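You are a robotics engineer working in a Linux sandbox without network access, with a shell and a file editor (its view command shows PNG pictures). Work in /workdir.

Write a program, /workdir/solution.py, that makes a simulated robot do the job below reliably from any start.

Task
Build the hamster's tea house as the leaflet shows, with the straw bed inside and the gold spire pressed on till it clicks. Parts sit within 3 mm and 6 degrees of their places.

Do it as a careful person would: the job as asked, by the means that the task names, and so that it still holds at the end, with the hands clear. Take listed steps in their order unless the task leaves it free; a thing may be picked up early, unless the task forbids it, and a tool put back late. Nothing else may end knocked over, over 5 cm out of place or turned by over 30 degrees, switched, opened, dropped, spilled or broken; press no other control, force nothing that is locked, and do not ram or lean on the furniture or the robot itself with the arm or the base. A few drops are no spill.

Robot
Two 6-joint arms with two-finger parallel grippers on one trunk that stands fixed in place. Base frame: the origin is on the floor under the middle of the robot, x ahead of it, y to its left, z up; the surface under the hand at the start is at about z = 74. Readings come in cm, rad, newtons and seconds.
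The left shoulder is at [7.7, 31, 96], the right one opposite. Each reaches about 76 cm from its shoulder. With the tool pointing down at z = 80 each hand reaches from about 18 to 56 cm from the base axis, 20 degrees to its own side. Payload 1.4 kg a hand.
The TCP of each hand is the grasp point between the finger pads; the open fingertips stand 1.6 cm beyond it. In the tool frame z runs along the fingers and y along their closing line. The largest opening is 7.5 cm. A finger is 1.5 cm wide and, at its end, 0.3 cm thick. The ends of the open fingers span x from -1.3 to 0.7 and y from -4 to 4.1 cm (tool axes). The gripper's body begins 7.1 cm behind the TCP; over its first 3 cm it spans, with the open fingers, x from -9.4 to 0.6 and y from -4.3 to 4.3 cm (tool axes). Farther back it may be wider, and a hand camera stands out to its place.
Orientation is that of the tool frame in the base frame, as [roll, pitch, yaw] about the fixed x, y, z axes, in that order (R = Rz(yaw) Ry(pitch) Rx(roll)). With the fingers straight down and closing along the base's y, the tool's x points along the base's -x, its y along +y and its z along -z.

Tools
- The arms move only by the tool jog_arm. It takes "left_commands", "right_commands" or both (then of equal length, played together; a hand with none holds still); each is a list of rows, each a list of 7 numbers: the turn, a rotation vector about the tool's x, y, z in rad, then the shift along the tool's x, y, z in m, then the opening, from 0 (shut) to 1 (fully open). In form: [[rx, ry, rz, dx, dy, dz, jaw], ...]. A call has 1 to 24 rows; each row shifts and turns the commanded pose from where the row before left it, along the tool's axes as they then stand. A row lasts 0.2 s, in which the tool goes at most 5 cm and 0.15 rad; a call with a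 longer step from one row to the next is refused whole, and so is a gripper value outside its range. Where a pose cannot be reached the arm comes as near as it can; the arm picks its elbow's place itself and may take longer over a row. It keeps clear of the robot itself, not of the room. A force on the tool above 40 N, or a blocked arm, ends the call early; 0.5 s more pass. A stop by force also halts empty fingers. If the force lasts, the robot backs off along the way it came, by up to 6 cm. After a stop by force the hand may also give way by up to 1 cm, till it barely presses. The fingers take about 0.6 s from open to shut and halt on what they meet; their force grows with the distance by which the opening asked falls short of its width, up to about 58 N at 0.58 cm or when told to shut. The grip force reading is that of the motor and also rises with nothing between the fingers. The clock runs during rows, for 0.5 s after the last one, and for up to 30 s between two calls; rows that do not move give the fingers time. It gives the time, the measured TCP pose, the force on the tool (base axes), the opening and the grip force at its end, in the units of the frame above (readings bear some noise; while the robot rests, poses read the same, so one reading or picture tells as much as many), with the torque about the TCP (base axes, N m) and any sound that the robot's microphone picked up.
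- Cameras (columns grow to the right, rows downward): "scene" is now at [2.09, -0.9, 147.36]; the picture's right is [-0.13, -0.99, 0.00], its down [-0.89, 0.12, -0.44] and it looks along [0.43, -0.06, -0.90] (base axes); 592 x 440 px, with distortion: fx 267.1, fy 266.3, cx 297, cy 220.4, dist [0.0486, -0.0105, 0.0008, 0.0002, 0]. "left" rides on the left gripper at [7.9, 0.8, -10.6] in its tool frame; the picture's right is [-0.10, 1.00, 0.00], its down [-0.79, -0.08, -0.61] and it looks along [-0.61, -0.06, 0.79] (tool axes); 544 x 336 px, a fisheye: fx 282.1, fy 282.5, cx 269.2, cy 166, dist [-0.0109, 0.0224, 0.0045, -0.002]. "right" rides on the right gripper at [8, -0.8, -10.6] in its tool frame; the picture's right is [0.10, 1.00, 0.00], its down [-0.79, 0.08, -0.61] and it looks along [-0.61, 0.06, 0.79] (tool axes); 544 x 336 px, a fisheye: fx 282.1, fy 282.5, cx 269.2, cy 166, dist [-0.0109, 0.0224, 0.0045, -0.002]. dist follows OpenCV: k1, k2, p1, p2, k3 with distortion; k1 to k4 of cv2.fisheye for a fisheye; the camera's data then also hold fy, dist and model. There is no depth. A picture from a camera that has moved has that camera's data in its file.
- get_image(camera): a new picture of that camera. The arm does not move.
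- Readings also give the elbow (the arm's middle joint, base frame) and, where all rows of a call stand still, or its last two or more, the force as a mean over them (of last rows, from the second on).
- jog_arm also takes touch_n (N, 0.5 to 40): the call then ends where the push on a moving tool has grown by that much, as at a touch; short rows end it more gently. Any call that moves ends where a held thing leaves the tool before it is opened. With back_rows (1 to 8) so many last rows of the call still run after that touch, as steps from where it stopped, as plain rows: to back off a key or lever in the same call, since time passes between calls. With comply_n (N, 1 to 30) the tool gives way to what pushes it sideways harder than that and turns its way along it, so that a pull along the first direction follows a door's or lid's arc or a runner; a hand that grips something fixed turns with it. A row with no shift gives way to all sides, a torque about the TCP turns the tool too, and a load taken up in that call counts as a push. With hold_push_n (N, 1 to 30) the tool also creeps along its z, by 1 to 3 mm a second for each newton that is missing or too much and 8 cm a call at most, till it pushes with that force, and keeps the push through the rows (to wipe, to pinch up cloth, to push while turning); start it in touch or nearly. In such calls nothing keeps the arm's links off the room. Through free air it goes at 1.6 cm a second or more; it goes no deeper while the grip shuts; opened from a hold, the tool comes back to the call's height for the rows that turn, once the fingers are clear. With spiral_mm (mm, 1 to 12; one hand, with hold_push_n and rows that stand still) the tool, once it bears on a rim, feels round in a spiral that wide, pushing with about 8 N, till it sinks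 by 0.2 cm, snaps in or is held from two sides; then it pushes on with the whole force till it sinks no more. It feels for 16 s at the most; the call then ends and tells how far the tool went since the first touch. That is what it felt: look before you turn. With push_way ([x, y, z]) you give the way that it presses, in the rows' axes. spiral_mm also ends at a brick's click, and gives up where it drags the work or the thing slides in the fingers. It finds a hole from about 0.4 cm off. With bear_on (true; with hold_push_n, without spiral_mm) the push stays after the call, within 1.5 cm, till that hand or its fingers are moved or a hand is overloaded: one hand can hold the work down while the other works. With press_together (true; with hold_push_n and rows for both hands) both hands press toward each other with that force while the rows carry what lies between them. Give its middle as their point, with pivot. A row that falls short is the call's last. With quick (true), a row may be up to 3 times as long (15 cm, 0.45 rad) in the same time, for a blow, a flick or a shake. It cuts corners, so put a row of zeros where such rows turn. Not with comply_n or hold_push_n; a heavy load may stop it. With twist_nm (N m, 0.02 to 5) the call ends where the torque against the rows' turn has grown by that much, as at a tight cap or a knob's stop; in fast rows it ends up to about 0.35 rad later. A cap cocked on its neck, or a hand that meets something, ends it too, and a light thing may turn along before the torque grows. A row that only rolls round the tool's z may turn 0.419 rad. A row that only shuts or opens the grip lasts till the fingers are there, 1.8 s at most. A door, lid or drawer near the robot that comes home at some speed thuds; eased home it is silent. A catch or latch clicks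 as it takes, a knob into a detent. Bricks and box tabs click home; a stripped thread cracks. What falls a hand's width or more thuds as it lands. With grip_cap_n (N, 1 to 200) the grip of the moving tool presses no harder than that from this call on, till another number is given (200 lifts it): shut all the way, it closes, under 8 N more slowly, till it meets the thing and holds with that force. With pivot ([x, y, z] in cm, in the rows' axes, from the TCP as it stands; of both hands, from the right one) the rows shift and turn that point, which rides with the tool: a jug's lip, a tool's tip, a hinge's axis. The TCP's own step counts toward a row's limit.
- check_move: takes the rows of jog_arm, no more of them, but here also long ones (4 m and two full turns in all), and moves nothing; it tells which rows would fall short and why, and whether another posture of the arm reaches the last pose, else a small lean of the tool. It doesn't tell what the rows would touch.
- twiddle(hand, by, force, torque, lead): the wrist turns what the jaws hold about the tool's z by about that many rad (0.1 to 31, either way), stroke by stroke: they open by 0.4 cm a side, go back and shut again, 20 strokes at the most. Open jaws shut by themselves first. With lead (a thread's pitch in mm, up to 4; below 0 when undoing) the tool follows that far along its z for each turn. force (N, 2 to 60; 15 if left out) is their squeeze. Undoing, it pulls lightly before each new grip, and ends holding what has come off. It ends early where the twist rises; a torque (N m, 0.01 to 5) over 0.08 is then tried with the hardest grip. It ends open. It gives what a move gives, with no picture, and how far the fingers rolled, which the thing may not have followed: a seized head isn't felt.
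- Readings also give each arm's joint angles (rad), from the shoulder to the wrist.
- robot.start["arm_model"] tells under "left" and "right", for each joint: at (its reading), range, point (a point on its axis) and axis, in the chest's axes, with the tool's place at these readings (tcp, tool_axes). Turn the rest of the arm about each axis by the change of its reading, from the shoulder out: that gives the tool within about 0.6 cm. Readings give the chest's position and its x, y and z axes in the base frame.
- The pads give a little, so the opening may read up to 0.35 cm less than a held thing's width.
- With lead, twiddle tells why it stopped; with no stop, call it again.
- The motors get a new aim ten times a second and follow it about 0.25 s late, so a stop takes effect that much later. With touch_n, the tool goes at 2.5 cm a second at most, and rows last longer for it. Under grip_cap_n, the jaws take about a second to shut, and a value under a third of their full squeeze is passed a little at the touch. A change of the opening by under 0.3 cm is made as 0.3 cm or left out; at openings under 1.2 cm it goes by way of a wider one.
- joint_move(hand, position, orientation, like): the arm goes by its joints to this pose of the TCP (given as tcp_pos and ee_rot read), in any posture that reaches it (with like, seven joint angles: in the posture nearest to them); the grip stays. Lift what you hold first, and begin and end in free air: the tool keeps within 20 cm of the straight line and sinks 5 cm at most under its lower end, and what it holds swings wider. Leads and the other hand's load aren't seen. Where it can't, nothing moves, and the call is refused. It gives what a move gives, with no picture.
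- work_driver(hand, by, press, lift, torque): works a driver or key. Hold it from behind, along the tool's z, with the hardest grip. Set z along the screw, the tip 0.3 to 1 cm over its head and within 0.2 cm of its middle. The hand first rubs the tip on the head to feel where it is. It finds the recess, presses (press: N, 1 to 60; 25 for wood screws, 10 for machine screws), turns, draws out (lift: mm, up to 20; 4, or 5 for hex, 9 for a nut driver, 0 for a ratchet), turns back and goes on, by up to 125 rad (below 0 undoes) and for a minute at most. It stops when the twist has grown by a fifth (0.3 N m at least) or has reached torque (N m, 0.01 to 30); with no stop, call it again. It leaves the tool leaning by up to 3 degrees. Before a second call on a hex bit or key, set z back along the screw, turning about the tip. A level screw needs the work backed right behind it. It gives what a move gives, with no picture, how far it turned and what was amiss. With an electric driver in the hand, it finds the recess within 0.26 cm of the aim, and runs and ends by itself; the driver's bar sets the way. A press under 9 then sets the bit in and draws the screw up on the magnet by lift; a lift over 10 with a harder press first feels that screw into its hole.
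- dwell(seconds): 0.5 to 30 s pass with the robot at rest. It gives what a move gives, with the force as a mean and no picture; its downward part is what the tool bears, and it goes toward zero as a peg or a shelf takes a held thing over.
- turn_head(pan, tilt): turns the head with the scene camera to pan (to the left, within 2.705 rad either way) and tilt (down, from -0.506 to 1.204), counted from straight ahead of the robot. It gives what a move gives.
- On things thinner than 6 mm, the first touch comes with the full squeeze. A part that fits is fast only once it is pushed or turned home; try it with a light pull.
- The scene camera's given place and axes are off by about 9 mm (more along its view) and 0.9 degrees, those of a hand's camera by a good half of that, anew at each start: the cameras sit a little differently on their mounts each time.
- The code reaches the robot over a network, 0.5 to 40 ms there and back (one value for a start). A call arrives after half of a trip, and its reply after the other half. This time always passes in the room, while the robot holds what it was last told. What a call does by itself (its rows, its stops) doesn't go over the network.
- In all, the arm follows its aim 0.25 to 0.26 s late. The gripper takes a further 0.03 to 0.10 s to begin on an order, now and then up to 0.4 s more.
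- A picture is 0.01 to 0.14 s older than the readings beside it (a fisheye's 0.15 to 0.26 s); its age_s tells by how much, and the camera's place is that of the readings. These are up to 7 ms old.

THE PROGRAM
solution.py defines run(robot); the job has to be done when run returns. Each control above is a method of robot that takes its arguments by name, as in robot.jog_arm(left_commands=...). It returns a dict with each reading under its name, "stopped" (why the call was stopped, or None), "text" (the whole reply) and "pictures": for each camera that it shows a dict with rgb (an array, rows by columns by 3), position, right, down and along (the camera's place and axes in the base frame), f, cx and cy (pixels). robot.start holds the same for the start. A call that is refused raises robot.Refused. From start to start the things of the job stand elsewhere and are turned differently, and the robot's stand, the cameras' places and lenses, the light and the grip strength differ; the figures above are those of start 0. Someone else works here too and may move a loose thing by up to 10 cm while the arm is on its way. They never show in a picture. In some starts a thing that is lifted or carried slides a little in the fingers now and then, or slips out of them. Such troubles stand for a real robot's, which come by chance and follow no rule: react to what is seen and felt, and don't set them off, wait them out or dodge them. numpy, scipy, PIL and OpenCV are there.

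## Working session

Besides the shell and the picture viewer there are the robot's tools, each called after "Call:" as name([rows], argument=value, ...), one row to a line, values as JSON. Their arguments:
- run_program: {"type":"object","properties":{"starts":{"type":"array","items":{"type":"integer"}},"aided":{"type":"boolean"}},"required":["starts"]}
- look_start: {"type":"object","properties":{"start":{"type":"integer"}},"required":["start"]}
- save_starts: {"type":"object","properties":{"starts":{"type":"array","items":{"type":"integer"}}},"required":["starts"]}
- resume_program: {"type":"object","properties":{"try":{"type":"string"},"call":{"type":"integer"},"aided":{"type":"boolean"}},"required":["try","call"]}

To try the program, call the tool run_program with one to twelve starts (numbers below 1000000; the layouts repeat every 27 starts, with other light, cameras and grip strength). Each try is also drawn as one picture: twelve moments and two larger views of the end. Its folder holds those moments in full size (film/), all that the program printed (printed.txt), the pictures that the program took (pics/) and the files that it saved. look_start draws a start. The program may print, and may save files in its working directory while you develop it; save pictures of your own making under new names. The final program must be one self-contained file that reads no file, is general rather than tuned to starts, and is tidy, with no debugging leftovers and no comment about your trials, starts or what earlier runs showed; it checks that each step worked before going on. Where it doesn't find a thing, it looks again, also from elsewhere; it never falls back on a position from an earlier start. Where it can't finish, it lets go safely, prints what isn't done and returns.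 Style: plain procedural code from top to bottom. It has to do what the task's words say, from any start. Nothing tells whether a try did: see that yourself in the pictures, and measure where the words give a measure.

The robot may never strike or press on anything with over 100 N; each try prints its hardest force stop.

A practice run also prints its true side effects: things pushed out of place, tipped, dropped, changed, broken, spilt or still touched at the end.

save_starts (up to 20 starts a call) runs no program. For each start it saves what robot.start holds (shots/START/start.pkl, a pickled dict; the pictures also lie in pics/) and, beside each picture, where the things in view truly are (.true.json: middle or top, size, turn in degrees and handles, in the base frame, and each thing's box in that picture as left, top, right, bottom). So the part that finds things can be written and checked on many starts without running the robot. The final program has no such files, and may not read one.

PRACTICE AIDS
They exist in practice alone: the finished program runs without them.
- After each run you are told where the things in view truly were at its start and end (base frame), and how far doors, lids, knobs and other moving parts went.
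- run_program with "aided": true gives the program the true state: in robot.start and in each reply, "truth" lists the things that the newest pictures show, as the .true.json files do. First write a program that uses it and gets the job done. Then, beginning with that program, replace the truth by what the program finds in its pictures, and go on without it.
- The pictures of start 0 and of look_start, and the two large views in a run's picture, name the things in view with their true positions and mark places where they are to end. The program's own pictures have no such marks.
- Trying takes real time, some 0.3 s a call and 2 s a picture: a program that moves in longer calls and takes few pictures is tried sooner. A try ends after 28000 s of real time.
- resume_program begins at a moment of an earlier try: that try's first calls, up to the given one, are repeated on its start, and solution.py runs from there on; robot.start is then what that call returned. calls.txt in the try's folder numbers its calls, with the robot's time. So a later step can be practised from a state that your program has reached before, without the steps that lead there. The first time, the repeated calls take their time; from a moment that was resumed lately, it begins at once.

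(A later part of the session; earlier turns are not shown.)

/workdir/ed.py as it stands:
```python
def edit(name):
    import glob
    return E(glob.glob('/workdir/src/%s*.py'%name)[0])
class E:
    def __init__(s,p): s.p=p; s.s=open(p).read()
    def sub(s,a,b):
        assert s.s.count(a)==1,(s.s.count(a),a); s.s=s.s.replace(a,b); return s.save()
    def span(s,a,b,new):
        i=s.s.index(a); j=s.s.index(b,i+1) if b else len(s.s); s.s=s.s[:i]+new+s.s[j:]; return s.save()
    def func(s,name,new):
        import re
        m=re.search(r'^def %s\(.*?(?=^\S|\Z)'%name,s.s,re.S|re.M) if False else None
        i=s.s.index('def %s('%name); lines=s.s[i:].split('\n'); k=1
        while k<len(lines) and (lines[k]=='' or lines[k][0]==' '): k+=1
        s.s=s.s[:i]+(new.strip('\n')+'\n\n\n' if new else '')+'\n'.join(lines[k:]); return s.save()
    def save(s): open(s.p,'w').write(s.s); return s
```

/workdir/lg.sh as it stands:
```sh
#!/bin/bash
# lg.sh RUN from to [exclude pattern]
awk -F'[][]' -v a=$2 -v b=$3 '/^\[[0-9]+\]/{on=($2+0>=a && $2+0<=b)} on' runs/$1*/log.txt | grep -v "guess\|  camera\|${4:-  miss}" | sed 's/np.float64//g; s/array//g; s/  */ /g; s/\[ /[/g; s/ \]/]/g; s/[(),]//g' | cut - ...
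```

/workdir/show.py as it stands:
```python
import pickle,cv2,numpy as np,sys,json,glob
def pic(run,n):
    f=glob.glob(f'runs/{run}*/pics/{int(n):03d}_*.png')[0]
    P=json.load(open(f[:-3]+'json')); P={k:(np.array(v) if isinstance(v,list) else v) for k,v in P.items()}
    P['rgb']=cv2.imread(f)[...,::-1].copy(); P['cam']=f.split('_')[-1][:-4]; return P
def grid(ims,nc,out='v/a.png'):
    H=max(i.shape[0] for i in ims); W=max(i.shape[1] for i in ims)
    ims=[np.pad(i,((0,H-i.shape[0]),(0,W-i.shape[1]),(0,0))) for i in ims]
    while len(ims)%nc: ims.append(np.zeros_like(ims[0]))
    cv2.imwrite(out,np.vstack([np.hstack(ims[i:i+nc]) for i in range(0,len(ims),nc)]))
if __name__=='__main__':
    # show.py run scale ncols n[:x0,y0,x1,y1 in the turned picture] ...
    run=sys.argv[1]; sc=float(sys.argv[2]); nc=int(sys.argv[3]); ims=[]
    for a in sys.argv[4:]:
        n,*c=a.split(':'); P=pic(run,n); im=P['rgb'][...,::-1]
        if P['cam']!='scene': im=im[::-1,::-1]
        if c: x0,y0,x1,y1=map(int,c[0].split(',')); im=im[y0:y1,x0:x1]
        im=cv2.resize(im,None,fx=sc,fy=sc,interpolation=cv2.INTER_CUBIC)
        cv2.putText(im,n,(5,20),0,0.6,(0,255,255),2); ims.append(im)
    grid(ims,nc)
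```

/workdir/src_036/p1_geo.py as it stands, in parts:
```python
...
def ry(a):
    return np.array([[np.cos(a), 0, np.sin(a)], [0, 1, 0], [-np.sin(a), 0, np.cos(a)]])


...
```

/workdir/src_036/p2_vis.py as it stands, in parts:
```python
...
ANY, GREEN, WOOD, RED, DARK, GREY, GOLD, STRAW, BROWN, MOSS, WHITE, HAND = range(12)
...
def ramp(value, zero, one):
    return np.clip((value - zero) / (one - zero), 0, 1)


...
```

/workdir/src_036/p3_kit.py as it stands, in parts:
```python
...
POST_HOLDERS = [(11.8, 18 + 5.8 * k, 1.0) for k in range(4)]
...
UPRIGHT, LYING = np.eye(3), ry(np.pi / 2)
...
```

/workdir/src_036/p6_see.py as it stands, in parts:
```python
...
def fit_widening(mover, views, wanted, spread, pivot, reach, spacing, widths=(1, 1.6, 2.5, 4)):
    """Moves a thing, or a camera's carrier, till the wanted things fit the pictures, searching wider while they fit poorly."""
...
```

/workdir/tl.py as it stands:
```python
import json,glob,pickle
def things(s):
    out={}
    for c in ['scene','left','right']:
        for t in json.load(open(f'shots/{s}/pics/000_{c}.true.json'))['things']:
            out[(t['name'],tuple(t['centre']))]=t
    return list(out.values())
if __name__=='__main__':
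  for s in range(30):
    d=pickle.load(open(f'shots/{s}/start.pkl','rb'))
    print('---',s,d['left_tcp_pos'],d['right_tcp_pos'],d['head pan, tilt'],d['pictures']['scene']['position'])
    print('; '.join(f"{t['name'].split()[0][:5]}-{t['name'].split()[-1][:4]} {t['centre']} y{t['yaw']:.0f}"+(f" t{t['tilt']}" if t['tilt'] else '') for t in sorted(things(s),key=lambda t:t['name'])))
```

```bash
cd /workdir && cat src/p9_job.py; cat src/dev.py; cat hb5.py; cat hbr.py
```

```text
# ---------------------------------------------------------------- the job

def new_part(sort, at=None):
    """A part in its holder, or one that has yet to be found."""
    part = node(t=(0, 0, -50) if at is None else at, model=sort['model'])
    part.update(kind=sort, fixed=at is not None, lost=at is None, built=False, failures=[])
    S['things'].append(part)
    return part


def set_board(board):
    """Takes the board's pose in the robot's frame into each arm's faults."""
    R, t = undo(board)
    S['backdrop'] = [node(R, t, CHEST)]  # what could be mistaken for parts
    for arm in S['arms']:
        arm['fault'][0], arm['fault'][6:9] = rotv(R)[2], R @ arm['foot'] + t - arm['foot']
    take_readings(S['reply'])


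def set_up(robot):
    S.update(robot=robot, reply=robot.start, heard='', gain={}, scene=node(), room=[node(model=TABLE), node(model=ROOM_WALL)],
             arms=[new_arm(robot.start, 'left', 1), new_arm(robot.start, 'right', -1)],
             things=[dict(node(model=model), fixed=True) for model in (board_model(), floor_model())])
    S['parts'] = dict(
        bed=[new_part(BED)], posts=[new_part(POST, at) for at in POST_HOLDERS],
        paper=[new_part(LONG_WALL, PAPER_HOLDER)], doorway=[new_part(LONG_WALL, DOOR_HOLDER)],
        windows=[new_part(SHORT_WALL, at) for at in WINDOW_HOLDERS], railings=[new_part(RAIL, at) for at in RAIL_HOLDERS],
        wide_roof=[new_part(WIDE_ROOF)], storey=[new_part(STOREY)], top_roof=[new_part(TOP_ROOF)], spire=[new_part(SPIRE)])
    set_board((np.eye(3), np.array([45, 0, MAT_HEIGHT])))


def survey():
    """Finds the board and tells the hands where they are."""
    first = [make_view(S['robot'].start['pictures'][arm['name']], arm['name'], arm['eye']) for arm in S['arms']]
    for arm in S['arms']:
        anchor(arm)
        set_jaws(arm, 7.5)
        if not follow(arm, paced(straight(arm, world(arm['tool']), parked(arm)), 3.5)):
            raise Trouble('the %s arm was stopped' % arm['name'])
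    for pan, tilt in ((0, 1.05), (0.3, 0.9), (-0.3, 0.9), (0, 0.7)):
        S['robot'].turn_head(pan=pan, tilt=tilt)
        S['robot'].dwell(seconds=0.5)
        board = find_board(S['robot'].get_image(camera='scene')['pictures']['scene'])
        if board is not None:
            break
    else:
        raise Trouble('the mat with the kit is not to be seen')
    set_board(board)
    find_leaflet(scene_view())
    for arm, start_view in zip(S['arms'], first):
        for y in (4, 14, -4):
            travel(arm, viewpoint(arm, np.array([[0, y * arm['side'], DECK]]), [], (32, 35), (70, 60, 50)))
            rest(arm, 3)
            if calibrate(arm, [start_view, take_view(arm['name'], arm['eye'])]) > 0.6 and look([arm])[0][0]['share'] > 0.3:
                break
        else:
            raise Trouble('the %s hand does not recognise the board' % arm['name'])
        park(arm)


def take_stock():
    """Notes where the loose parts lie. What the head's camera does not show plainly, a hand's camera looks for."""
    view, loose = scene_view(), [S['parts'][name][0] for name in ('wide_roof', 'top_roof', 'storey', 'bed', 'spire')]
    unsure = [part for part in loose if not spot(view, part, 0.6)]
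    snap([view], outline(view, sights(), S['things'], 3), 'scene')  #D
    for part in unsure:
        try:
            locate(part)
        except Trouble as trouble:
            print('Left for later:', trouble)


def steps():
    """The leaflet's steps: a part, what it goes on (the board if nothing is named), its turn and place on that, and how deep."""
    parts = S['parts']
    todo = [(parts['bed'][0], None, 0, (MIDDLE, 0, DECK), 0.3)]
    todo += [(post, None, 0, at, 1.0) for post, at in zip(parts['posts'], POST_HOLES)]
    todo += [(wall, None, np.pi / 2, (MIDDLE, y, DECK), 7.2) for wall, y in zip(parts['windows'], (-SIDE, SIDE))]
    todo += [(parts['doorway'][0], None, 0, (FRONT, 0, DECK), 7.2), (parts['paper'][0], None, 0, (BACK, 0, DECK), 7.2)]
    todo += [(rail, None, 0, (VERANDA, y, 0.2), 1.0) for rail, y in zip(parts['railings'], (5, -5))]
    return todo + [(parts['wide_roof'][0], None, 0, (MIDDLE, 0, DECK + 6.55), 1.0),
                   (parts['storey'][0], parts['wide_roof'][0], 0, (0, 0, 1.2), 1.7),
                   (parts['top_roof'][0], parts['storey'][0], 0, (0, 0, 2.8), 0.8),
                   (parts['spire'][0], parts['top_roof'][0], 0, (0, 0, 4.2), 0.9)]


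def resting_places(part):
    return [seat for _, seats in stations(part)[:100] for seat in seats]


def recover():
    """After a step has gone wrong: draws the hands up, and gives up a part that is no longer between the fingers."""
    for arm in S['arms']:
        part = arm['held']
        if part is not None and holding(arm):
            rise(arm, 2, 0.8)
        elif part is not None or arm['jaw'] == 0:
            let_go(arm)
            if part is not None and np.linalg.norm((part['t'] - part['from'][1])[:2]) < 1:
                part['R'], part['t'], part['fixed'] = part['from']
            elif part is not None:
                (part['R'], part['t']), part['lost'] = on_mat(part['kind'], part['R'], part['t'] * [1, 1, 0]), True


def bring(part, seats, base=None):
    """Brings a part to one of the seats, by way of others where it has to be gripped anew."""
    setbacks, upset = 0, False
    for _ in range(14):
        try:
            if upset:
                recover()
                upset = False
            arm = next((arm for arm in S['arms'] if arm['held'] is part), None)
            if arm is None:
                arm = pick(part, seats)
            else:
                look_at_load([arm], 1)
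                seat = None if setbacks in (3, 6) else seat_for(arm, seats)
                arm['bound'] = seat or seat_for(arm, resting_places(part)) or arm['bound']
            arrived = any(np.array_equal(arm['bound'][1], seat[1]) for seat in seats)
            place(arm, arm['bound'], base if arrived else None)
            part['failures'], aside = [], other(arm)['held']
            if aside is not None:
                bring(aside, aside['holder'])
            if arrived:
                return
        except Trouble as trouble:
            log('TROUBLE', trouble)  #D
            setbacks, upset = setbacks + 1, True
            if setbacks > 7:
                raise
    raise Trouble('the %s cannot be brought to its place' % part['kind']['name'])


def lay_down(arm):
    """Lets go of a part safely: in a holder or on a free spot if one can be reached, else on what lies under it."""
    part = arm['held']
    seat = seat_for(arm, resting_places(part))
    try:
        if seat is not None:
            place(arm, seat, None)
    except Trouble:
        recover()
    if arm['held'] is not None:
        R, t = world(part)
        points = part['kind']['skin'] @ R.T + t
        air = (points[:, 2] - ground(t, 2 * part['kind']['radius'], obstacles(part))(points)).min()
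        glide(arm, lifted(world(arm['tool']), 0.2 - air), 0.8)
        let_go(arm)


def empty_hands():
    for arm in S['arms']:
        if arm['held'] is not None:
            lay_down(arm)


def clear_the_way(part, later):
    """Moves a loose part to a free place now, if the house, the mat or the later parts will be in the way of gripping it."""
    things, S['things'] = S['things'], S['things'][:2] + [node(model=HOUSE)] + later
    hemmed_in = not part['lost'] and any_grip(part, 16) is None
    S['things'] = things
    log('hemmed in', part['kind']['name'], hemmed_in)  #D
    try:
        if hemmed_in and resting_places(part):
            bring(part, resting_places(part))
    except Trouble as trouble:
        print('Left for later:', trouble)
        recover()
        empty_hands()


def install(part, base, yaw, at, depth):
    """A wall is let go before it is quite down. It slides the rest of the way, and only if it runs in both grooves."""
    pose = chain(world(base or node()), (rz(yaw), np.array(at, float)))
    drops = (2, 3, 4.5) if depth > 5 else (0,)
    bring(part, [seat for drop in drops for seat in seats_at(part['kind'], pose, depth, drop)], base)
    part['built'] = True


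def withdraw():
    """Leaves both hands empty and clear of the work."""
    for action in (recover, empty_hands, lambda: park(S['arms'][0]), lambda: park(S['arms'][1])):
        try:
            action()
        except (Trouble, S['robot'].Refused) as trouble:
            print('While withdrawing:', trouble)


def run(robot):
    robot = Recorder(robot)  #D
    cv2.setNumThreads(1)
    set_up(robot)
    try:
        survey()
        take_stock()
        checkpoint('surveyed')  #D
        late = [step[0] for step in steps()[-3:]]
        for k in (2, 1, 0):
            clear_the_way(late[k], late[k + 1:])
        for step in steps():
            S['next'] = sum(step[0]['built'] for step in steps()); checkpoint('step %d %s' % (S['next'], step[0]['kind']['name']))  #D
            install(*step)
        print('The tea house is built.')
    except (Trouble, robot.Refused) as trouble:
        log(traceback.format_exc())  #D
        print('Stopped: %s. Not in place: %s.' % (trouble, ', '.join(step[0]['kind']['name'] for step in steps() if not step[0]['built'])))
    withdraw()
    view = scene_view(); snap([view], outline(view, sights(), S['things'], 3), 'end'); checkpoint('end')  #D


# ---- development aids (never in the final file)
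import time, pickle, io, base64, os, traceback
np.set_printoptions(precision=2, suppress=True, linewidth=200)
DEV = dict(n=0, rec=[], t=0, t0=time.time(), cpu0=time.process_time(), out=None, snaps=True, dir='.')
def log(*a):
    if DEV['out'] is None: DEV['out'] = open(os.path.join(DEV['dir'], 'log.txt'), 'w')
    DEV['out'].write('[%d] ' % DEV['n'] + ' '.join('%.2f' % x if isinstance(x, (float, np.floating)) else str(x) for x in a) + '\n'); DEV['out'].flush()
def _names():
    out = {}
    for k, v in globals().items():
        if k.isupper() and k not in ('S', 'DEV'):
                out[k] = v
                if 'model' in v: out[k + '.model'] = v['model']
            elif isinstance(v, list) and v and isinstance(v[0], dict):
                for i, w in enumerate(v): out['%s.%d' % (k, i)] = w
    return out
def dumps(x):
    ids = {id(v): k for k, v in _names().items()}
    class P(pickle.Pickler):
        def persistent_id(s, o): return ids.get(id(o))
    b = io.BytesIO(); P(b).dump(x); return b.getvalue()
def loads(b):
    names = _names()
    class U(pickle.Unpickler):
        def persistent_load(s, k): return names[k]
    return U(io.BytesIO(b)).load()
def slim(r):
    r = {k: v for k, v in r.items() if k not in ('arm_model',)}
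    r['pictures'] = {c: {k: v for k, v in p.items() if k != 'rgb'} for c, p in (r.get('pictures') or {}).items()}
    return r
def checkpoint(label):
    log('=====', label, 'robot t', DEV['t'], 'real', time.time() - DEV['t0'], 'cpu', time.process_time() - DEV['cpu0'])
    if DEV['snaps']:
        st = {k: v for k, v in S.items() if k not in ('robot', 'views')}; st['reply'] = slim(st['reply'])
        open(os.path.join(DEV['dir'], 'ck_%04d.pkl' % DEV['n']), 'wb').write(dumps(st))
        flush()
def flush():
    if DEV.get('looks'): pickle.dump(DEV['looks'], open(os.path.join(DEV['dir'], 'looks.pkl'), 'wb'))
    if DEV['rec']: pickle.dump(DEV['rec'], open(os.path.join(DEV['dir'], 'rec.pkl'), 'wb'))
class Recorder:
    def __init__(s, robot):
        s.r = robot; s.start = robot.start; s.Refused = robot.Refused
        DEV['rec'].append((DEV['n'], 'start', {}, slim(robot.start)))
    def __getattr__(s, name):
        def call(**k):
            DEV['n'] += 1
            if time.time() - DEV['t0'] > DEV.get('limit', 3300): raise TimeoutError('dev limit')
            try: r = getattr(s.r, name)(**k)
            except s.Refused as e:
                DEV['rec'].append((DEV['n'], name, k, str(e))); log('REFUSED', name, e); raise
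            DEV['rec'].append((DEV['n'], name, k, slim(r))); DEV['t'] = r.get('t', DEV['t'])
            if r.get('truth'): DEV['truth'] = r['truth']
            return r
        return call
def overlay(view, lines, job=0, sc=2):
    im = cv2.resize(np.clip(view['rgb'], 0, 255).astype('u1')[..., ::-1], None, fx=sc, fy=sc, interpolation=cv2.INTER_CUBIC)
    if lines is not None:
        for i in np.flatnonzero(lines['job'] == job) if 'job' in lines else range(len(lines['pixel'])):
            p = (lines['pixel'][i] + .5) * sc - .5
            c = (255, 255, 0) if 'met' not in lines else (0, 255, 0) if lines['met'][i] else (255, 0, 255) if lines['clear'][i] else (255, 100, 0)
            cv2.circle(im, (int(round(p[0] * 16)), int(round(p[1] * 16))), 14, c, -1, cv2.LINE_AA, 4)
    return im[::-1, ::-1].copy() if view['lens']['model'] == 'fisheye' else im
def snap(views, lines, label=''):
    if DEV['snaps']:
        DEV.setdefault('looks', []).append((DEV['n'], [world(v) for v in views], [(t['kind']['name'] if 'kind' in t else '', *world(t), t['parent'] is not None) for t in sights()], dict(S['gain'])))
        for j, v in enumerate(views):
            cv2.imwrite(os.path.join(DEV['dir'], 'o_%04d_%s%d.jpg' % (DEV['n'], label, j)), overlay(v, lines, j), [1, 80])
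def show(pose):
    return 't %s r %s' % (pose[1].round(2), np.degrees(rotv(pose[0])).round(1))
# benchmark of held-wall fits: hb5.py variant [stride|run]
import sys,pickle,build,glob
var=sys.argv[1]
src=build.source() if var=='n' else ''.join(open(f).read()+'\n\n'+(open('src/dev.py').read() if 'p1_' in f else '') for f in sorted(glob.glob('src_033/p*.py')))
def sub(a,b):
    global src
    assert src.count(a)==1,a; src=src.replace(a,b)
for key,val in (('a',2),('b',3),('c',4)):
    if key in var: sub("ramp(here / (profile[:, 4:-4].max(2) + 25), 0.03, 0.16)","ramp(np.where(lines['faint'],%f,1)[:,None]*here / (profile[:, 4:-4].max(2) + 25), 0.03, 0.16)"%val)
if 'w' in var:
    sub("    profile = gaussian_filter1d(profile, 1.0, axis=1)","    i=lines['faint']\n    if i.any(): profile[i]=sum(lookup(view['rgb'], pixels[i] + normal[i][..., ::-1] * [k, -k]) for k in range(-3,4)) / 7\n    profile = gaussian_filter1d(profile, 1.0, axis=1)")
if 'x' in var or 'y' in var or 'z' in var:
    sub("if share > best[0] + 0.07:","if share > best[0] + 0.04:"); sub("        if share > 0.6:\n            break","        if share > 0.97:\n            break")
if 'x' in var: src+='''
def fit_load(views,part,scale):
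    fit_widening(part,views,[part],scale*leeway((0.2,0.04,0.2),(0.8,4,0.8)),Z,4+8*scale,3,(1,2.5))
'''
if 'y' in var: src+='''
def fit_load(views,part,scale):
    fit_widening(part,views,[part],scale*leeway((0.2,0.04,0.2),(0.8,4,0.8)),Z,4+8*scale,3,(1,2.5))
    fit_widening(part,views,[part],scale*leeway((0.2,0.04,0.2),(0.8,4,0.8)),Z,4+8*scale,3,(1,2.5))
'''
if 'z' in var: src+='''
def fit_load(views,part,scale):
    things=sights(); start=part['R'],part['t']; best=(-1,None)
    spread=leeway((0.2,0.04,0.2),(0.8,4,0.8))
    for along in (0,-0.5,0.5,-1.1,1.1):
        part['R'],part['t']=start[0],start[1]+along*start[0][:,1]
        loosen(part,(scale if along==0 else 1)*spread,Z)
        share=share_met(fit([(v,things,[part]) for v in views],[part],12 if along else int(4+8*scale),3),things,[part])
        share-=0.03*(along!=0)
        if share>best[0]: best=share,dict(part)
    part.update(best[1])
'''
build.source=lambda *a: src
from off import *
H=[h for h in pickle.load(open('HB2.pkl','rb'))+pickle.load(open('HB279.pkl','rb')) if h['things'][h['held']][2][2]>8]
restore('035_start279',380); base=sights()
rng=np.random.default_rng(1); res=[]
sel=[h for k,h in enumerate(H) if k%int(sys.argv[2])==0] if sys.argv[2].isdigit() else [h for h in H if h['run']==sys.argv[2]]*4
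for h in sel:
    things=[node(R,t,b['model']) for (_,R,t,_),b in zip(h['things'],base)]
    fit_widening.__globals__['sights']=lambda: things
    k=(len(things)-10)+5*(h['pics'][0][0]=='right')
    tool=node(things[k]['R'],(things[k]['t']+things[k+1]['t'])/2)
    part=things[h['held']]; attach(part,tool); ref=part['R'],part['t']
    S['gain']=dict(h['gain'])
    views=[]
    for (c,p),cam in zip(h['pics'],h['cams']):
        v=make_view(dict(p,rgb=cv2.imread(p['file'])[...,::-1].copy()),c,None); v['R'],v['t']=cam; views.append(v)
    spread=leeway((0.2,0.04,0.2),(0.8,4,0.8)); row=[h['run'],h['n'],h['held']]
    d=rng.standard_normal(6)*[2.5,1,2.5,1,1,1]
    for scale,off in ((0.4,0*d),(1,d),(0.4,0.4*d)):
        part['R'],part['t']=ref; set_step(loosen(part,spread,Z),off)
        if 'fit_load' in globals(): fit_load(views,part,scale)
        else: fit_widening(part,views,[part],scale*spread,Z,4+8*scale,3,(1,2.5))
        lines=fit([(v,things,[part]) for v in views],[part],4,3.5)
        e=difference(chain(world(tool),ref),world(part))
        lev=np.array([0,0,0.])@part['R'].T+part['t']-Z; J=np.hstack([np.eye(3),np.cross(np.eye(3),lev).T]); C=J@part['cover']@J.T; a=part['R'][:,1]
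        row+= [share_met(lines,things,[part]),np.linalg.norm(e[:3]),np.linalg.norm(e[:2]),np.degrees(np.linalg.norm(e[3:])),np.sqrt(a@C@a)]
    res.append(row)
    if not sys.argv[2].isdigit(): print(row[1],np.round(row[3:],2))
pickle.dump(res,open('v/hb_%s.pkl'%var,'wb'))
for k in sorted({r[2] for r in res}):
    A=np.array([r[3:] for r in res if r[2]==k])
    print(var,k,len(A),'share',np.percentile(A[:,0],[0,10,50]).round(2),'still',np.percentile(A[:,2],[50,90,100]).round(2),'slid',np.percentile(A[:,7],[50,75,90,100]).round(2),'bad',(A[:,7]>0.15).mean().round(2),'small',np.percentile(A[:,12],[50,75,90,100]).round(2),'bad',(A[:,12]>0.15).mean().round(2))
import pickle,sys,numpy as np
np.set_printoptions(precision=2,suppress=True,linewidth=200)
H={(h['run'],h['n']):h for h in pickle.load(open('HB2.pkl','rb'))+pickle.load(open('HB279.pkl','rb'))}
for var in sys.argv[2:]:
    R=[r for r in pickle.load(open('v/hb_%s.pkl'%var,'rb')) if H[r[0],r[1]]['things'][r[2]][2][2]>8]
    A=np.array([r[3:] for r in R])
    print(var,len(A),'share',np.percentile(A[:,0],[0,10,50]),'sigma',np.percentile(A[:,4],[50,90,100]),'still',np.percentile(A[:,2],[50,90,100]),'slid',np.percentile(A[:,7],[50,75,90,100]),'bad',(A[:,7]>0.15).sum(),'small',np.percentile(A[:,12],[50,75,90,100]),'bad',(A[:,12]>0.15).sum())
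    if sys.argv[1]=='v':
        for r in R:
            if r[10]>0.15 or r[15]>0.15: print('  ',r[:3],np.array(r[3:]))
```

```bash
cd /workdir && cat > m3.py <<'EOF'
from ed import edit
edit('p2').sub("""    strength = ramp(here / (profile[:, 4:-4].max(2) + 25), 0.03, 0.16) * (here >= before) * (here > after)
""","""    contrast = np.where(lines['faint'], 3, 1)[:, None] * here / (profile[:, 4:-4].max(2) + 25)
    strength = ramp(contrast, 0.03, 0.16) * (here >= before) * (here > after)
""")
e=edit('p6')
e.sub("def fit_widening(mover, views, wanted, spread, pivot, reach, spacing, widths=(1, 1.6, 2.5, 4)):","def fit_widening(mover, views, wanted, spread, pivot, reach, spacing, widths=(1, 1.6, 2.5, 4), keen=False):")
e.sub("""        if share > best[0] + 0.07:
            best = share, dict(mover)
        if share > 0.6:
            break
    mover.update""","""        if share > best[0] + (0.04 if keen else 0.07):
            best = share, dict(mover)
        if share > (0.97 if keen else 0.6):
            break
    mover.update""")
e.sub("""        fit_widening(part, views, [part], spread, pivot, reach, 3, (1, 2.5))
""","""        keen = part['parent'] is not None and part['kind']['colour'] == WOOD  # a wall that has slid along still fits in part
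        for _ in range(1 + keen):
            fit_widening(part, views, [part], spread, pivot, reach, 3, (1, 2.5), keen)
""")
e=edit('p3')
e.sub("grips, [(LYING, 1)],\n                [PAPER","grips, SLENDER,\n                [PAPER")
e.sub("for axis in (X, Y)], [(LYING, 1)],\n            POST_HOLDERS","for axis in (X, Y)], SLENDER,\n            POST_HOLDERS")
e.sub("((0, 0, 3.2), Y, 4.6, 2)], [(LYING, 1)],","((0, 0, 3.2), Y, 4.6, 2)], SLENDER,")
e.sub("UPRIGHT, LYING = np.eye(3), ry(np.pi / 2)\n","UPRIGHT, LYING = np.eye(3), ry(np.pi / 2)\nSLENDER = [(LYING, 1), (UPRIGHT, 2)]  # it may land on its feet, but it is only ever stood up in a holder\n")
edit('p5').sub("for face, turns in sort['rests'][:2]:","for face, turns in sort['rests'][:1 if sort['holders'] else 2]:")
EOF
python3 m3.py && cat ps.py p279.py off.py && ls runs | tail -20
```

```text
# pseudo replay of a try without a log, on the state of a logged try at the same start
exec(open('off.py').read())
import show as SH
class Pseudo:
    class Refused(Exception): pass
    def __init__(s,run,ref):
        s.run=run; s.queue=[]; rec=load_rec(ref); st=rec[0][2]
        s.mount={n:chain(undo(read_pose(st,n)),camera_pose(st['pictures'][n])) for n in ('left','right')}
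        s.reply=dict(S['reply'])
    def at(s,*ns,**gaps):
        s.queue=[SH.pic(s.run,n) for n in ns]; DEV['n']=ns[0]
        for P in s.queue:
            if P['cam']=='scene': continue
            R,t=chain(camera_pose(P),undo(s.mount[P['cam']]))
            s.reply[P['cam']+'_tcp_pos']=t; s.reply[P['cam']+'_ee_rot']=Rotation.from_matrix(R).as_euler('xyz')
        for k,g in gaps.items(): s.reply[k+'_finger_gap']=g
        s.reply.update(stopped=None,text=''); take_readings(s.reply)
    def get_image(s,camera):
        P=[p for p in s.queue if p['cam']==camera][0]; return dict(s.reply,pictures={camera:P})
    def jog_arm(s,**k): return s.reply
    joint_move=jog_arm
def log(*a):
    if not str(a[0]).startswith('    '): print('[%d]'%DEV['n'],*[np.round(x,2) if isinstance(x,(float,np.floating)) else x for x in a])
exec(open('ps.py').read())
restore('035_start279',380)
P=S['robot']=Pseudo('034_start279','035_start279'); DEV['snaps']=True
L,R=S['arms']; part=S['parts']['windows'][0]
A=R
P.at(554,right=2.56); recheck(A,part,False)
P.at(557); recheck(A,part,False)
pose=lifted(world(A['tool']),-1.8)
part['R'],part['t']=chain(undo(pose),world(part)); part['parent']=A['tool']
print('in hand',show((part['R'],part['t'])))
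part['R']=rotm(np.cross(part['R'][:,0]*np.sign(part['R'][1,0]),Y))@part['R']; part['t']=part['t']-Y*(part['R']@[0,0,6.2]+part['t'])[1]
A['held']=part; A['width']=.36; part['fixed']=False
for ns,sc in (((570,571),1),((574,575),.4),((579,580),.4),((596,597),.4)):
    P.at(*ns,right=.32,left=6.83); look_at_load([R,L],sc); print('   hand',show((part['R'],part['t'])))
import show as SH
out=[]
for n,cams,things,gain in DEV['looks']:
    held=[k for k,t in enumerate(things) if t[0]=='wall' and t[3]]
    if len(held)!=1 or len(cams)!=2: continue
    pics=[]
    for m in (n,n+1):
        p=SH.pic('034_start279',m); p.pop('rgb'); p['file']=glob.glob('runs/034_start279/pics/%03d_*.png'%m)[0]; pics.append((p['cam'],p))
    out.append(dict(run='034_start279',n=n,cams=cams,things=things,gain=gain,held=held[0],pics=pics))
pickle.dump(out,open('HB279.pkl','wb'))
import sys,pickle,glob,json,time
import build
exec(compile(build.source(),'sol','exec'))
from show import grid
cv2.setNumThreads(1)
DEV['dir']='/workdir/v'; DEV['snaps']=False
class Start:
    class Refused(Exception): pass
    def __init__(s,n): s.start=pickle.load(open(f'shots/{n}/start.pkl','rb'))
from tl import things as truth_things
def floor_of(s):
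    T=truth_things(s)
    for t in T:
        if 'floor' in t['name']: return t['centre'][:2]
    for t in T:
        if 'doorway' in t['name']: return [round(t['centre'][0]+.8,1),round(t['centre'][1]-21.5,1)]
    for t in T:
        if 'paper' in t['name']: return [round(t['centre'][0]-5.2,1),round(t['centre'][1]-30,1)]
    p=[t['centre'] for t in T if 'railing' in t['name']]
    return [round(max(c[0] for c in p)+2.5,1),round(p[0][1]+32.5,1)]
NAMES=dict(bed='straw',wide_roof='wide',storey='storey',top_roof='pointed',spire='spire')
def true_of(s,key):
    F=np.r_[floor_of(s),75.7]
    for t in truth_things(s):
        if NAMES[key] in t['name']: return np.array(t['centre'])-F,t['yaw'],t['tilt']
class Diverged(Exception): pass
def rundir(run): return sorted(glob.glob(f"/workdir/runs/{run}*"),key=len)[0]
def load_rec(run):
    d=rundir(run); rec=pickle.load(open(d+'/rec.pkl','rb'))
    files=sorted(glob.glob(d+'/pics/*.png'),key=lambda f:int(f.split('/')[-1].split('_')[0]))
    first=[f for f in files if f.split('/')[-1].startswith('000_')]; rest_=[f for f in files if f not in first]; k=0
    for n,name,kw,r in rec:
        if isinstance(r,dict):
            for c,p in r['pictures'].items():
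                if name=='start': p['file']=([f for f in first if c in f.split('/')[-1]] or [None])[0]
                elif k<len(rest_):
                    while k<len(rest_)-1 and not (c in rest_[k].split('/')[-1] and np.allclose(json.load(open(rest_[k][:-3]+'json'))['position'],p['position'])): k+=1
                    p['file']=rest_[k]; k+=1
    return {n:(name,kw,r) for n,name,kw,r in rec}
def with_rgb(r):
    r=dict(r); r['pictures']={c:dict(p,rgb=cv2.imread(p['file'])[...,::-1].copy()) for c,p in r['pictures'].items() if p.get('file')}; return r
class Replay:
    class Refused(Exception): pass
    def __init__(s,run,n=0):
        s.rec=load_rec(run); s.start=with_rgb(s.rec[min(s.rec)][2]); DEV['n']=n
    def __getattr__(s,name):
        def call(**k):
            DEV['n']+=1
            if DEV['n'] not in s.rec or s.rec[DEV['n']][0]!=name: raise Diverged(DEV['n'],name)
            r=s.rec[DEV['n']][2]
            if isinstance(r,str): raise s.Refused(r)
            return with_rgb(r)
        return call
def restore(run,n):
    S.clear(); S.update(loads(open(rundir(run)+'/ck_%04d.pkl'%n,'rb').read())); S['robot']=Replay(run,n); return S['robot']
def view_at(n):
    """the picture of call n on the present state's camera"""
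    r=with_rgb(S['robot'].rec[n][2]); c,p=list(r['pictures'].items())[0]
    return make_view(p,c,S['scene'] if c=='scene' else S['arms'][c=='right']['eye'])
import types
def replay(run,n,stop,fn):
    """replays fn from checkpoint n; gives (views,lines) of the snap at call `stop`"""
    restore(run,n); got={}
    class Done(Exception): pass
    def sn(views,lines,label=''):
        if DEV['n']>=stop: got.update(views=views,lines=lines); raise Done
    g=globals(); old=g['snap']; g['snap']=sn
    try: fn()
    except Done: pass
    g['snap']=old
    return got['views'],got['lines']
def wire(im,view,things,sc,col=(0,255,255)):
    for th in things:
        R,t=world(th); m=th['model']
        for a,b in m['points'][m['edges']]:
            p=(project(view,np.linspace(a,b,6)@R.T+t)+.5)*sc-.5
            if view['lens']['model']=='fisheye': p=np.array(im.shape[1::-1])-1-p
            cv2.polylines(im,[np.round(p*16).astype('i4')],False,col,1,cv2.LINE_AA,4)
    return im
def nextstep(): install(*steps()[S['next']])
def pts(make,g): return np.vstack([c for c,_ in make(g)])
def bundle(G,jobs,free,keys,reach=4,sig=.3,spacing=3):
    allth={id(t):t for j in jobs for t in j[1]}.values()
    L=gather(jobs,free,reach,spacing); cols=np.zeros((len(L['job']),len(keys))); cache={}
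    for j,(v,things,wanted) in enumerate(jobs):
        for k,th in enumerate(things):
            m=(L['job']==j)&(L['number']==k)
            if not m.any() or 'make' not in th: continue
            if id(th['make']) not in cache:
                p0=pts(th['make'],G); cache[id(th['make'])]=[(pts(th['make'],{**G,key:G[key]+.01})-p0)/.01 for key in keys]
            e=th['model']['edges'][L['edge'][m]]; s=L['share'][m][:,None]; R=world(th)[0]
            for c,d in enumerate(cache[id(th['make'])]):
                if not d.any(): continue
                D=(d[e[:,0]]*(1-s)+d[e[:,1]]*s)@R.T
                cols[m,c]=((project(v,L['point'][m]+1e-3*D)-L['pixel'][m])*L['normal'][m]).sum(1)*1e3*sig
    L['slopes']=np.hstack([L['slopes'],cols])
    start=np.concatenate([t['step'] for t in free]+[np.zeros(len(keys))])
    step,firm=settle(L,start,np.zeros_like(start),(reach/2,reach/3,reach/3,reach/4))
    for k,t in enumerate(free): set_step(t,(start+step)[6*k:6*k+6])
    sd=np.sqrt(np.diag(np.linalg.inv(firm)))[6*len(free):]*sig
    for c,key in enumerate(keys): G[key]+=step[6*len(free)+c]*sig
    remake(G,allth)
    print('met',L['met'][L['clear']].mean().round(3),'rms',L['miss'][L['met']].std().round(3),' '.join('%s=%.2f(%.2f)'%(k,G[k],e) for k,e in zip(keys,sd)))
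    return L
def remake(G,things):
    sh={}
    for th in things:
        if 'make' in th:
            if id(th['make']) not in sh: sh[id(th['make'])]=shape(th['make'](G))
            th['model']=sh[id(th['make'])]
def collect(run,n,stop,fn=None):
    """replays from checkpoint n; gives frozen (n, views, things) of each look up to call `stop`"""
    restore(run,n); got=[]
    class Done(Exception): pass
    def sn(views,lines,label=''):
        th=[dict(node(*world(t),t['model']),kind=t.get('kind'),fixed=t.get('fixed'),held=t['parent'] is not None) for t in sights()]
        got.append((DEV['n'],[dict(node(*world(v)),lens=v['lens'],rgb=v['rgb'].astype('f2')) for v in views],th))
        if DEV['n']>=stop: raise Done
    g=globals(); old=g['snap']; g['snap']=sn
    try: (fn or nextstep)()
    except (Done,Diverged,Trouble) as e: print(run,n,'ended',DEV['n'],type(e).__name__,e)
    g['snap']=old
    return got
def thaw(v):
    v['rgb']=v['rgb'].astype('f4'); v['maps']=colour_maps(v['rgb']); return v
033_start140
033_start144
033_start145
033_start156
034_start270
034_start271
034_start272
034_start273
034_start274
034_start275
034_start276
034_start277
034_start278
034_start279
034_start280
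034_start281
035_start273
035_start276
035_start279
036_start273
```

```bash
cd /workdir && ls runs/035_start276/ck* | head -5; cat runs/034_start276/printed.txt; cat pl.py; python3 pl.py 034_start276 0 400 | head -70; ./lg.sh 035_start276 44 130 | cut -c1-220 | head -70
```

```text
runs/035_start276/ck_0044.pkl
runs/035_start276/ck_0208.pkl
runs/035_start276/ck_0271.pkl
runs/035_start276/ck_0318.pkl
runs/035_start276/ck_0367.pkl
Stopped: there is no way to grip the bed. Not in place: bed, post, post, post, post, wall, wall, wall, wall, railing, railing, wide roof, storey, pointed roof, spire.
# pl.py RUN t0 t1 : pictures with call numbers and times
import sys,glob,re
d=glob.glob('runs/%s*'%sys.argv[1])[0]
calls=[l.split() for l in open(d+'/calls.txt')]
g=[(int(c[0]),float(c[1])) for c in calls if c[3]=='get_image']
f=sorted((int(p.split('/')[-1].split('_')[0]),p.split('_')[-1][:-4]) for p in glob.glob(d+'/pics/*.png'))
f=[x for x in f if x[0]>0]
print(len(g),len(f))
print(' '.join('%d%s(c%d,%ds)'%(a[0],a[1][0],b[0],b[1]) for a,b in zip(f,g) if float(sys.argv[2])<=b[1]<=float(sys.argv[3])))
33 33
11s(c9,12s) 12s(c10,12s) 17l(c14,19s) 19l(c16,20s) 26r(c21,32s) 28r(c23,33s) 31s(c25,37s) 32s(c26,41s) 38l(c31,48s) 41s(c33,53s) 48l(c39,63s) 54r(c44,72s) 59s(c48,83s) 65l(c53,90s) 72l(c58,101s) 75l(c61,105s) 119l(c99,149s) 122s(c101,155s) 127l(c106,162s) 130s(c108,167s) 135l(c113,175s) 138s(c115,180s) 143l(c120,187s) 146s(c122,192s) 151l(c127,200s) 154s(c129,205s) 159l(c134,212s) 162s(c136,218s) 167l(c141,225s) 170s(c143,230s) 175l(c148,238s) 178s(c150,243s) 183l(c155,250s)
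[44] widen 12 1 22.46 0.94 [-1.32 0.97 -0.49 1.43 -0.49 -0.17]
[44] look ['right' 0.94 [-0.75 -0.26 -0.4  0.25 0.26 -0.]]
[44] find spire 0.73 t [18.1 -24.87 -0.97] r [-121.8 11.1 121.8]
[44] ===== surveyed robot t 74.50 real 73.07 cpu 12.66
[44] hemmed in spire False
[44] hemmed in pointed roof False
[44] hemmed in storey False
[44] ===== step 0 bed robot t 74.50 real 73.48 cpu 13.04
[46] left follow 22 dq [0. 5. -2. 3. 5. -4.] t [-11.15 53.95 23.04]
[47] right follow 13 dq [4. -10. 7. -0. -2. -0.] t [-12.06 -35.49 23.23]
[48] find bed 0.53 t [-15.41 32.59 -0.04] r [-10.1 -28.8 40.]
[49] left follow 11 dq [1. -3. 2. 1. 1. -1.] t [-15.56 32.18 13.34]
[53] widen 12 1 9.64 0.84 [0.09 -0.35 0.07 -0.72 0.37 0.84]
[53] look ['left' 0.84 [0.02 -0.05 0.02 -0.26 0.05 0.27]]
[53] find bed 0.81 t [-15.17 32.37 -0.01] r [-9.5 -28.9 40.2]
[53] plan left 11.48 open 0.40 lean 25.78 t [-17.06 29.08 0.8] r [-113. -113. 25.9] to t [-15.17 32.37 -0.01] r [-9.5 -28.9 40.2] 
[55] left follow 15 dq [3. 0. 8. 0. -1. 12.] t [-17.36 29.29 4.77]
[58] widen 12 1 16.16 0.95 [0.26 0.37 0.31 0.56 0.66 -0.36]
[58] widen 1 1 12 0.92 [0.02 -0.11 -0.61 -0.27 0.21 -0.09]
[58] look ['left' 0.95 [0.09 0.09 0.08 0.33 0.43 -0.13]]
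[58] part bed 0.91 [0.01 -0.04 -0.12 -1.23 0.74 -0.3] t [-15.17 32.32 -0.13] r [-10.4 -27.7 40.2]
[58] find bed 0.89 t [-15.17 32.31 -0.14] r [-10.5 -27.7 40.3]
[59] left follow 3 dq [-0. 5. 5. 0. -3. 4.] t [-17.37 29.17 2.49]
[61] widen 12 1 8.00 0.92 [0.09 0.22 0.77 0.25 0.21 0.2]
[61] widen 1 1 12 0.92 [0.03 0.04 0.16 0.11 0.04 -0.04]
[61] look ['left' 0.92 [0.01 0.01 0.05 0.04 0.01 0.07]]
[61] part bed 0.91 [0.01 0.01 0.03 0.47 0.17 -0.14] t [-15.16 32.33 -0.11] r [-10. -27.7 40.]
[69] astride [0.03 -0.05 0.02 0. -0. -0.] [-0.2 -0.4 -0.5]
[73] drawn [-0.1 -0.09 -0.09 -0. 0. -0.01] [-0.3 0.1 0.9]
[78] drawn [-0.21 -0.31 -0.17 -0.02 0.01 -0.01] [-1.1 -0.4 0.2]
[80] left follow 3 dq [-2. 4. -1. 5. -18. 6.] t [-16.68 29.59 1.15]
[83] drawn [-0.4 -0.56 -0.37 -0.05 0.03 -0.03] [-0.5 0.7 1.0]
[85] left follow 3 dq [-2. 8. 0. 10. -23. 3.] t [-16.53 29.9 1.34]
[88] drawn [-0.61 -0.99 -0.54 -0.12 0.08 -0.01] [0.2 0.5 0.2]
[90] left follow 3 dq [2. 2. 0. 12. -31. 9.] t [-16.16 30.29 1.62]
[91] left follow 3 dq [2. 1. -1. 15. -30. 1.] t [-16.14 30.33 1.63]
[93] left follow 3 dq [-1. 0. 0. 14. -27. 1.] t [-16.14 30.33 1.63]
[93] drawn [-1.08 -1.47 -0.8 -0.16 0.11 -0.03] [0.2 -1.0 0.2]
[95] left follow 3 dq [-3. -1. 1. 7. 2. 4.] t [-15.24 30.93 1.94]
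[96] drawn [-2.41 -1.99 -0.91 -0.23 0.21 -0.] [0.5 -1.8 1.1]
[99] left follow 8 dq [3. 5. -5. -5. 0. -2.] t [-14.73 30.58 5.66]
[101] widen 12 1 8.67 0.94 [-0.11 -0.34 -0.08 -0.39 0.09 -0.47]
[101] widen 1 1 12 0.12 [-0.69 1.16 -0.87 -0.27 0.26 1.16]
[101] widen 1 2.50 12 0.77 [-0.99 0.39 -1.15 -0.49 2.69 1.61]
[101] look ['left' 0.94 [-0.02 -0.04 -0.02 -0.16 0.04 -0.16]]
[101] part bed 0.77 [-0.73 0.3 -0.57 -4.83 26.51 16.16] t [-14.63 34.16 -0.13] r [-1.1 -1.7 57.6]
[101] find bed 0.81 t [-14.64 34.16 -0.13] r [-1. -1.6 57.6]
[102] left follow 19 dq [3. -1. 0. 3. 8. -5.] t [-11.14 53.92 22.99]
[103] find bed 0.50 t [-14.56 34.23 -0.13] r [-0.9 -1.6 57.1]
[104] left follow 11 dq [3. -3. 1. -0. 9. -2.] t [-14.34 33.96 13.35]
[108] widen 12 1 9.67 0.81 [-0.07 -0.26 -0.15 -0.16 0.07 0.48]
[108] look ['left' 0.81 [-0.01 -0.04 -0.02 -0.07 0.05 0.15]]
[108] find bed 0.82 t [-14.53 34.11 -0.15] r [-0.8 -1.5 57.3]
[108] plan right 1.27 open 2.56 lean 30.00 t [-8.2 31.38 6.5] r [-110.4 110.4 29.6] to t [-8.2 33.5 0.] r [0. 0. 0.] 1.0 0.0
[110] left follow 11 dq [1. 1. 8. -3. -5. -1.] t [-11. 53.64 22.75]
[112] right follow 28 dq [-0. -16. 25. -13. 1. -3.] t [-8.26 31.26 10.68]
[115] widen 12 1 19.90 0.83 [0.39 -0.75 -1.67 -0.79 -1.76 0.41]
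[115] widen 1 1 12 0.82 [-0.02 0.32 -0. -0.09 0.01 -0.04]
[115] look ['right' 0.83 [0.26 -0.29 -0.49 -0.85 -0.42 0.02]]
[115] part wall 0.81 [0. 0.05 0. -0.1 0.04 -0.1] t [-8.2 33.55 0.] r [-0.1 0. -0.1]
[116] right follow 3 dq [-1. 2. -14. 11. -0. -2.] t [-8.13 31.47 8.57]
[118] widen 12 1 8.00 0.84 [0.69 -0.43 0.01 0.42 0.1 0.3]
[118] widen 1 1 12 0.84 [-0.13 0.28 -0.03 0.16 0.02 -0.01]
[118] look ['right' 0.84 [0.07 -0.05 -0.01 0.03 0.02 -0.01]]
[118] part wall 0.83 [-0.01 0.05 0. 0.16 0.07 -0.05] t [-8.21 33.6 0.] r [0.1 0.1 -0.2]
[120] right follow 3 dq [-1. 1. 12. -7. 1. 1.] t [-8.22 31.28 6.5]
[122] grasp miss [-0.09 0.04 -0.04 -0. -0. 0.]
[123] gap 0.35 force 31.50
[124] right follow 7 dq [1. 16. -10. 9. -1. 1.] t [-8.22 31.31 9.41]
[126] right follow 29 dq [-4. 2. 0. -4. 1. 4.] t [-11.71 -35.67 22.98]
```

```bash
cd /workdir && python3 show.py 034_start276 1.5 2 65 75 119 127
```

```text
(no output)
```

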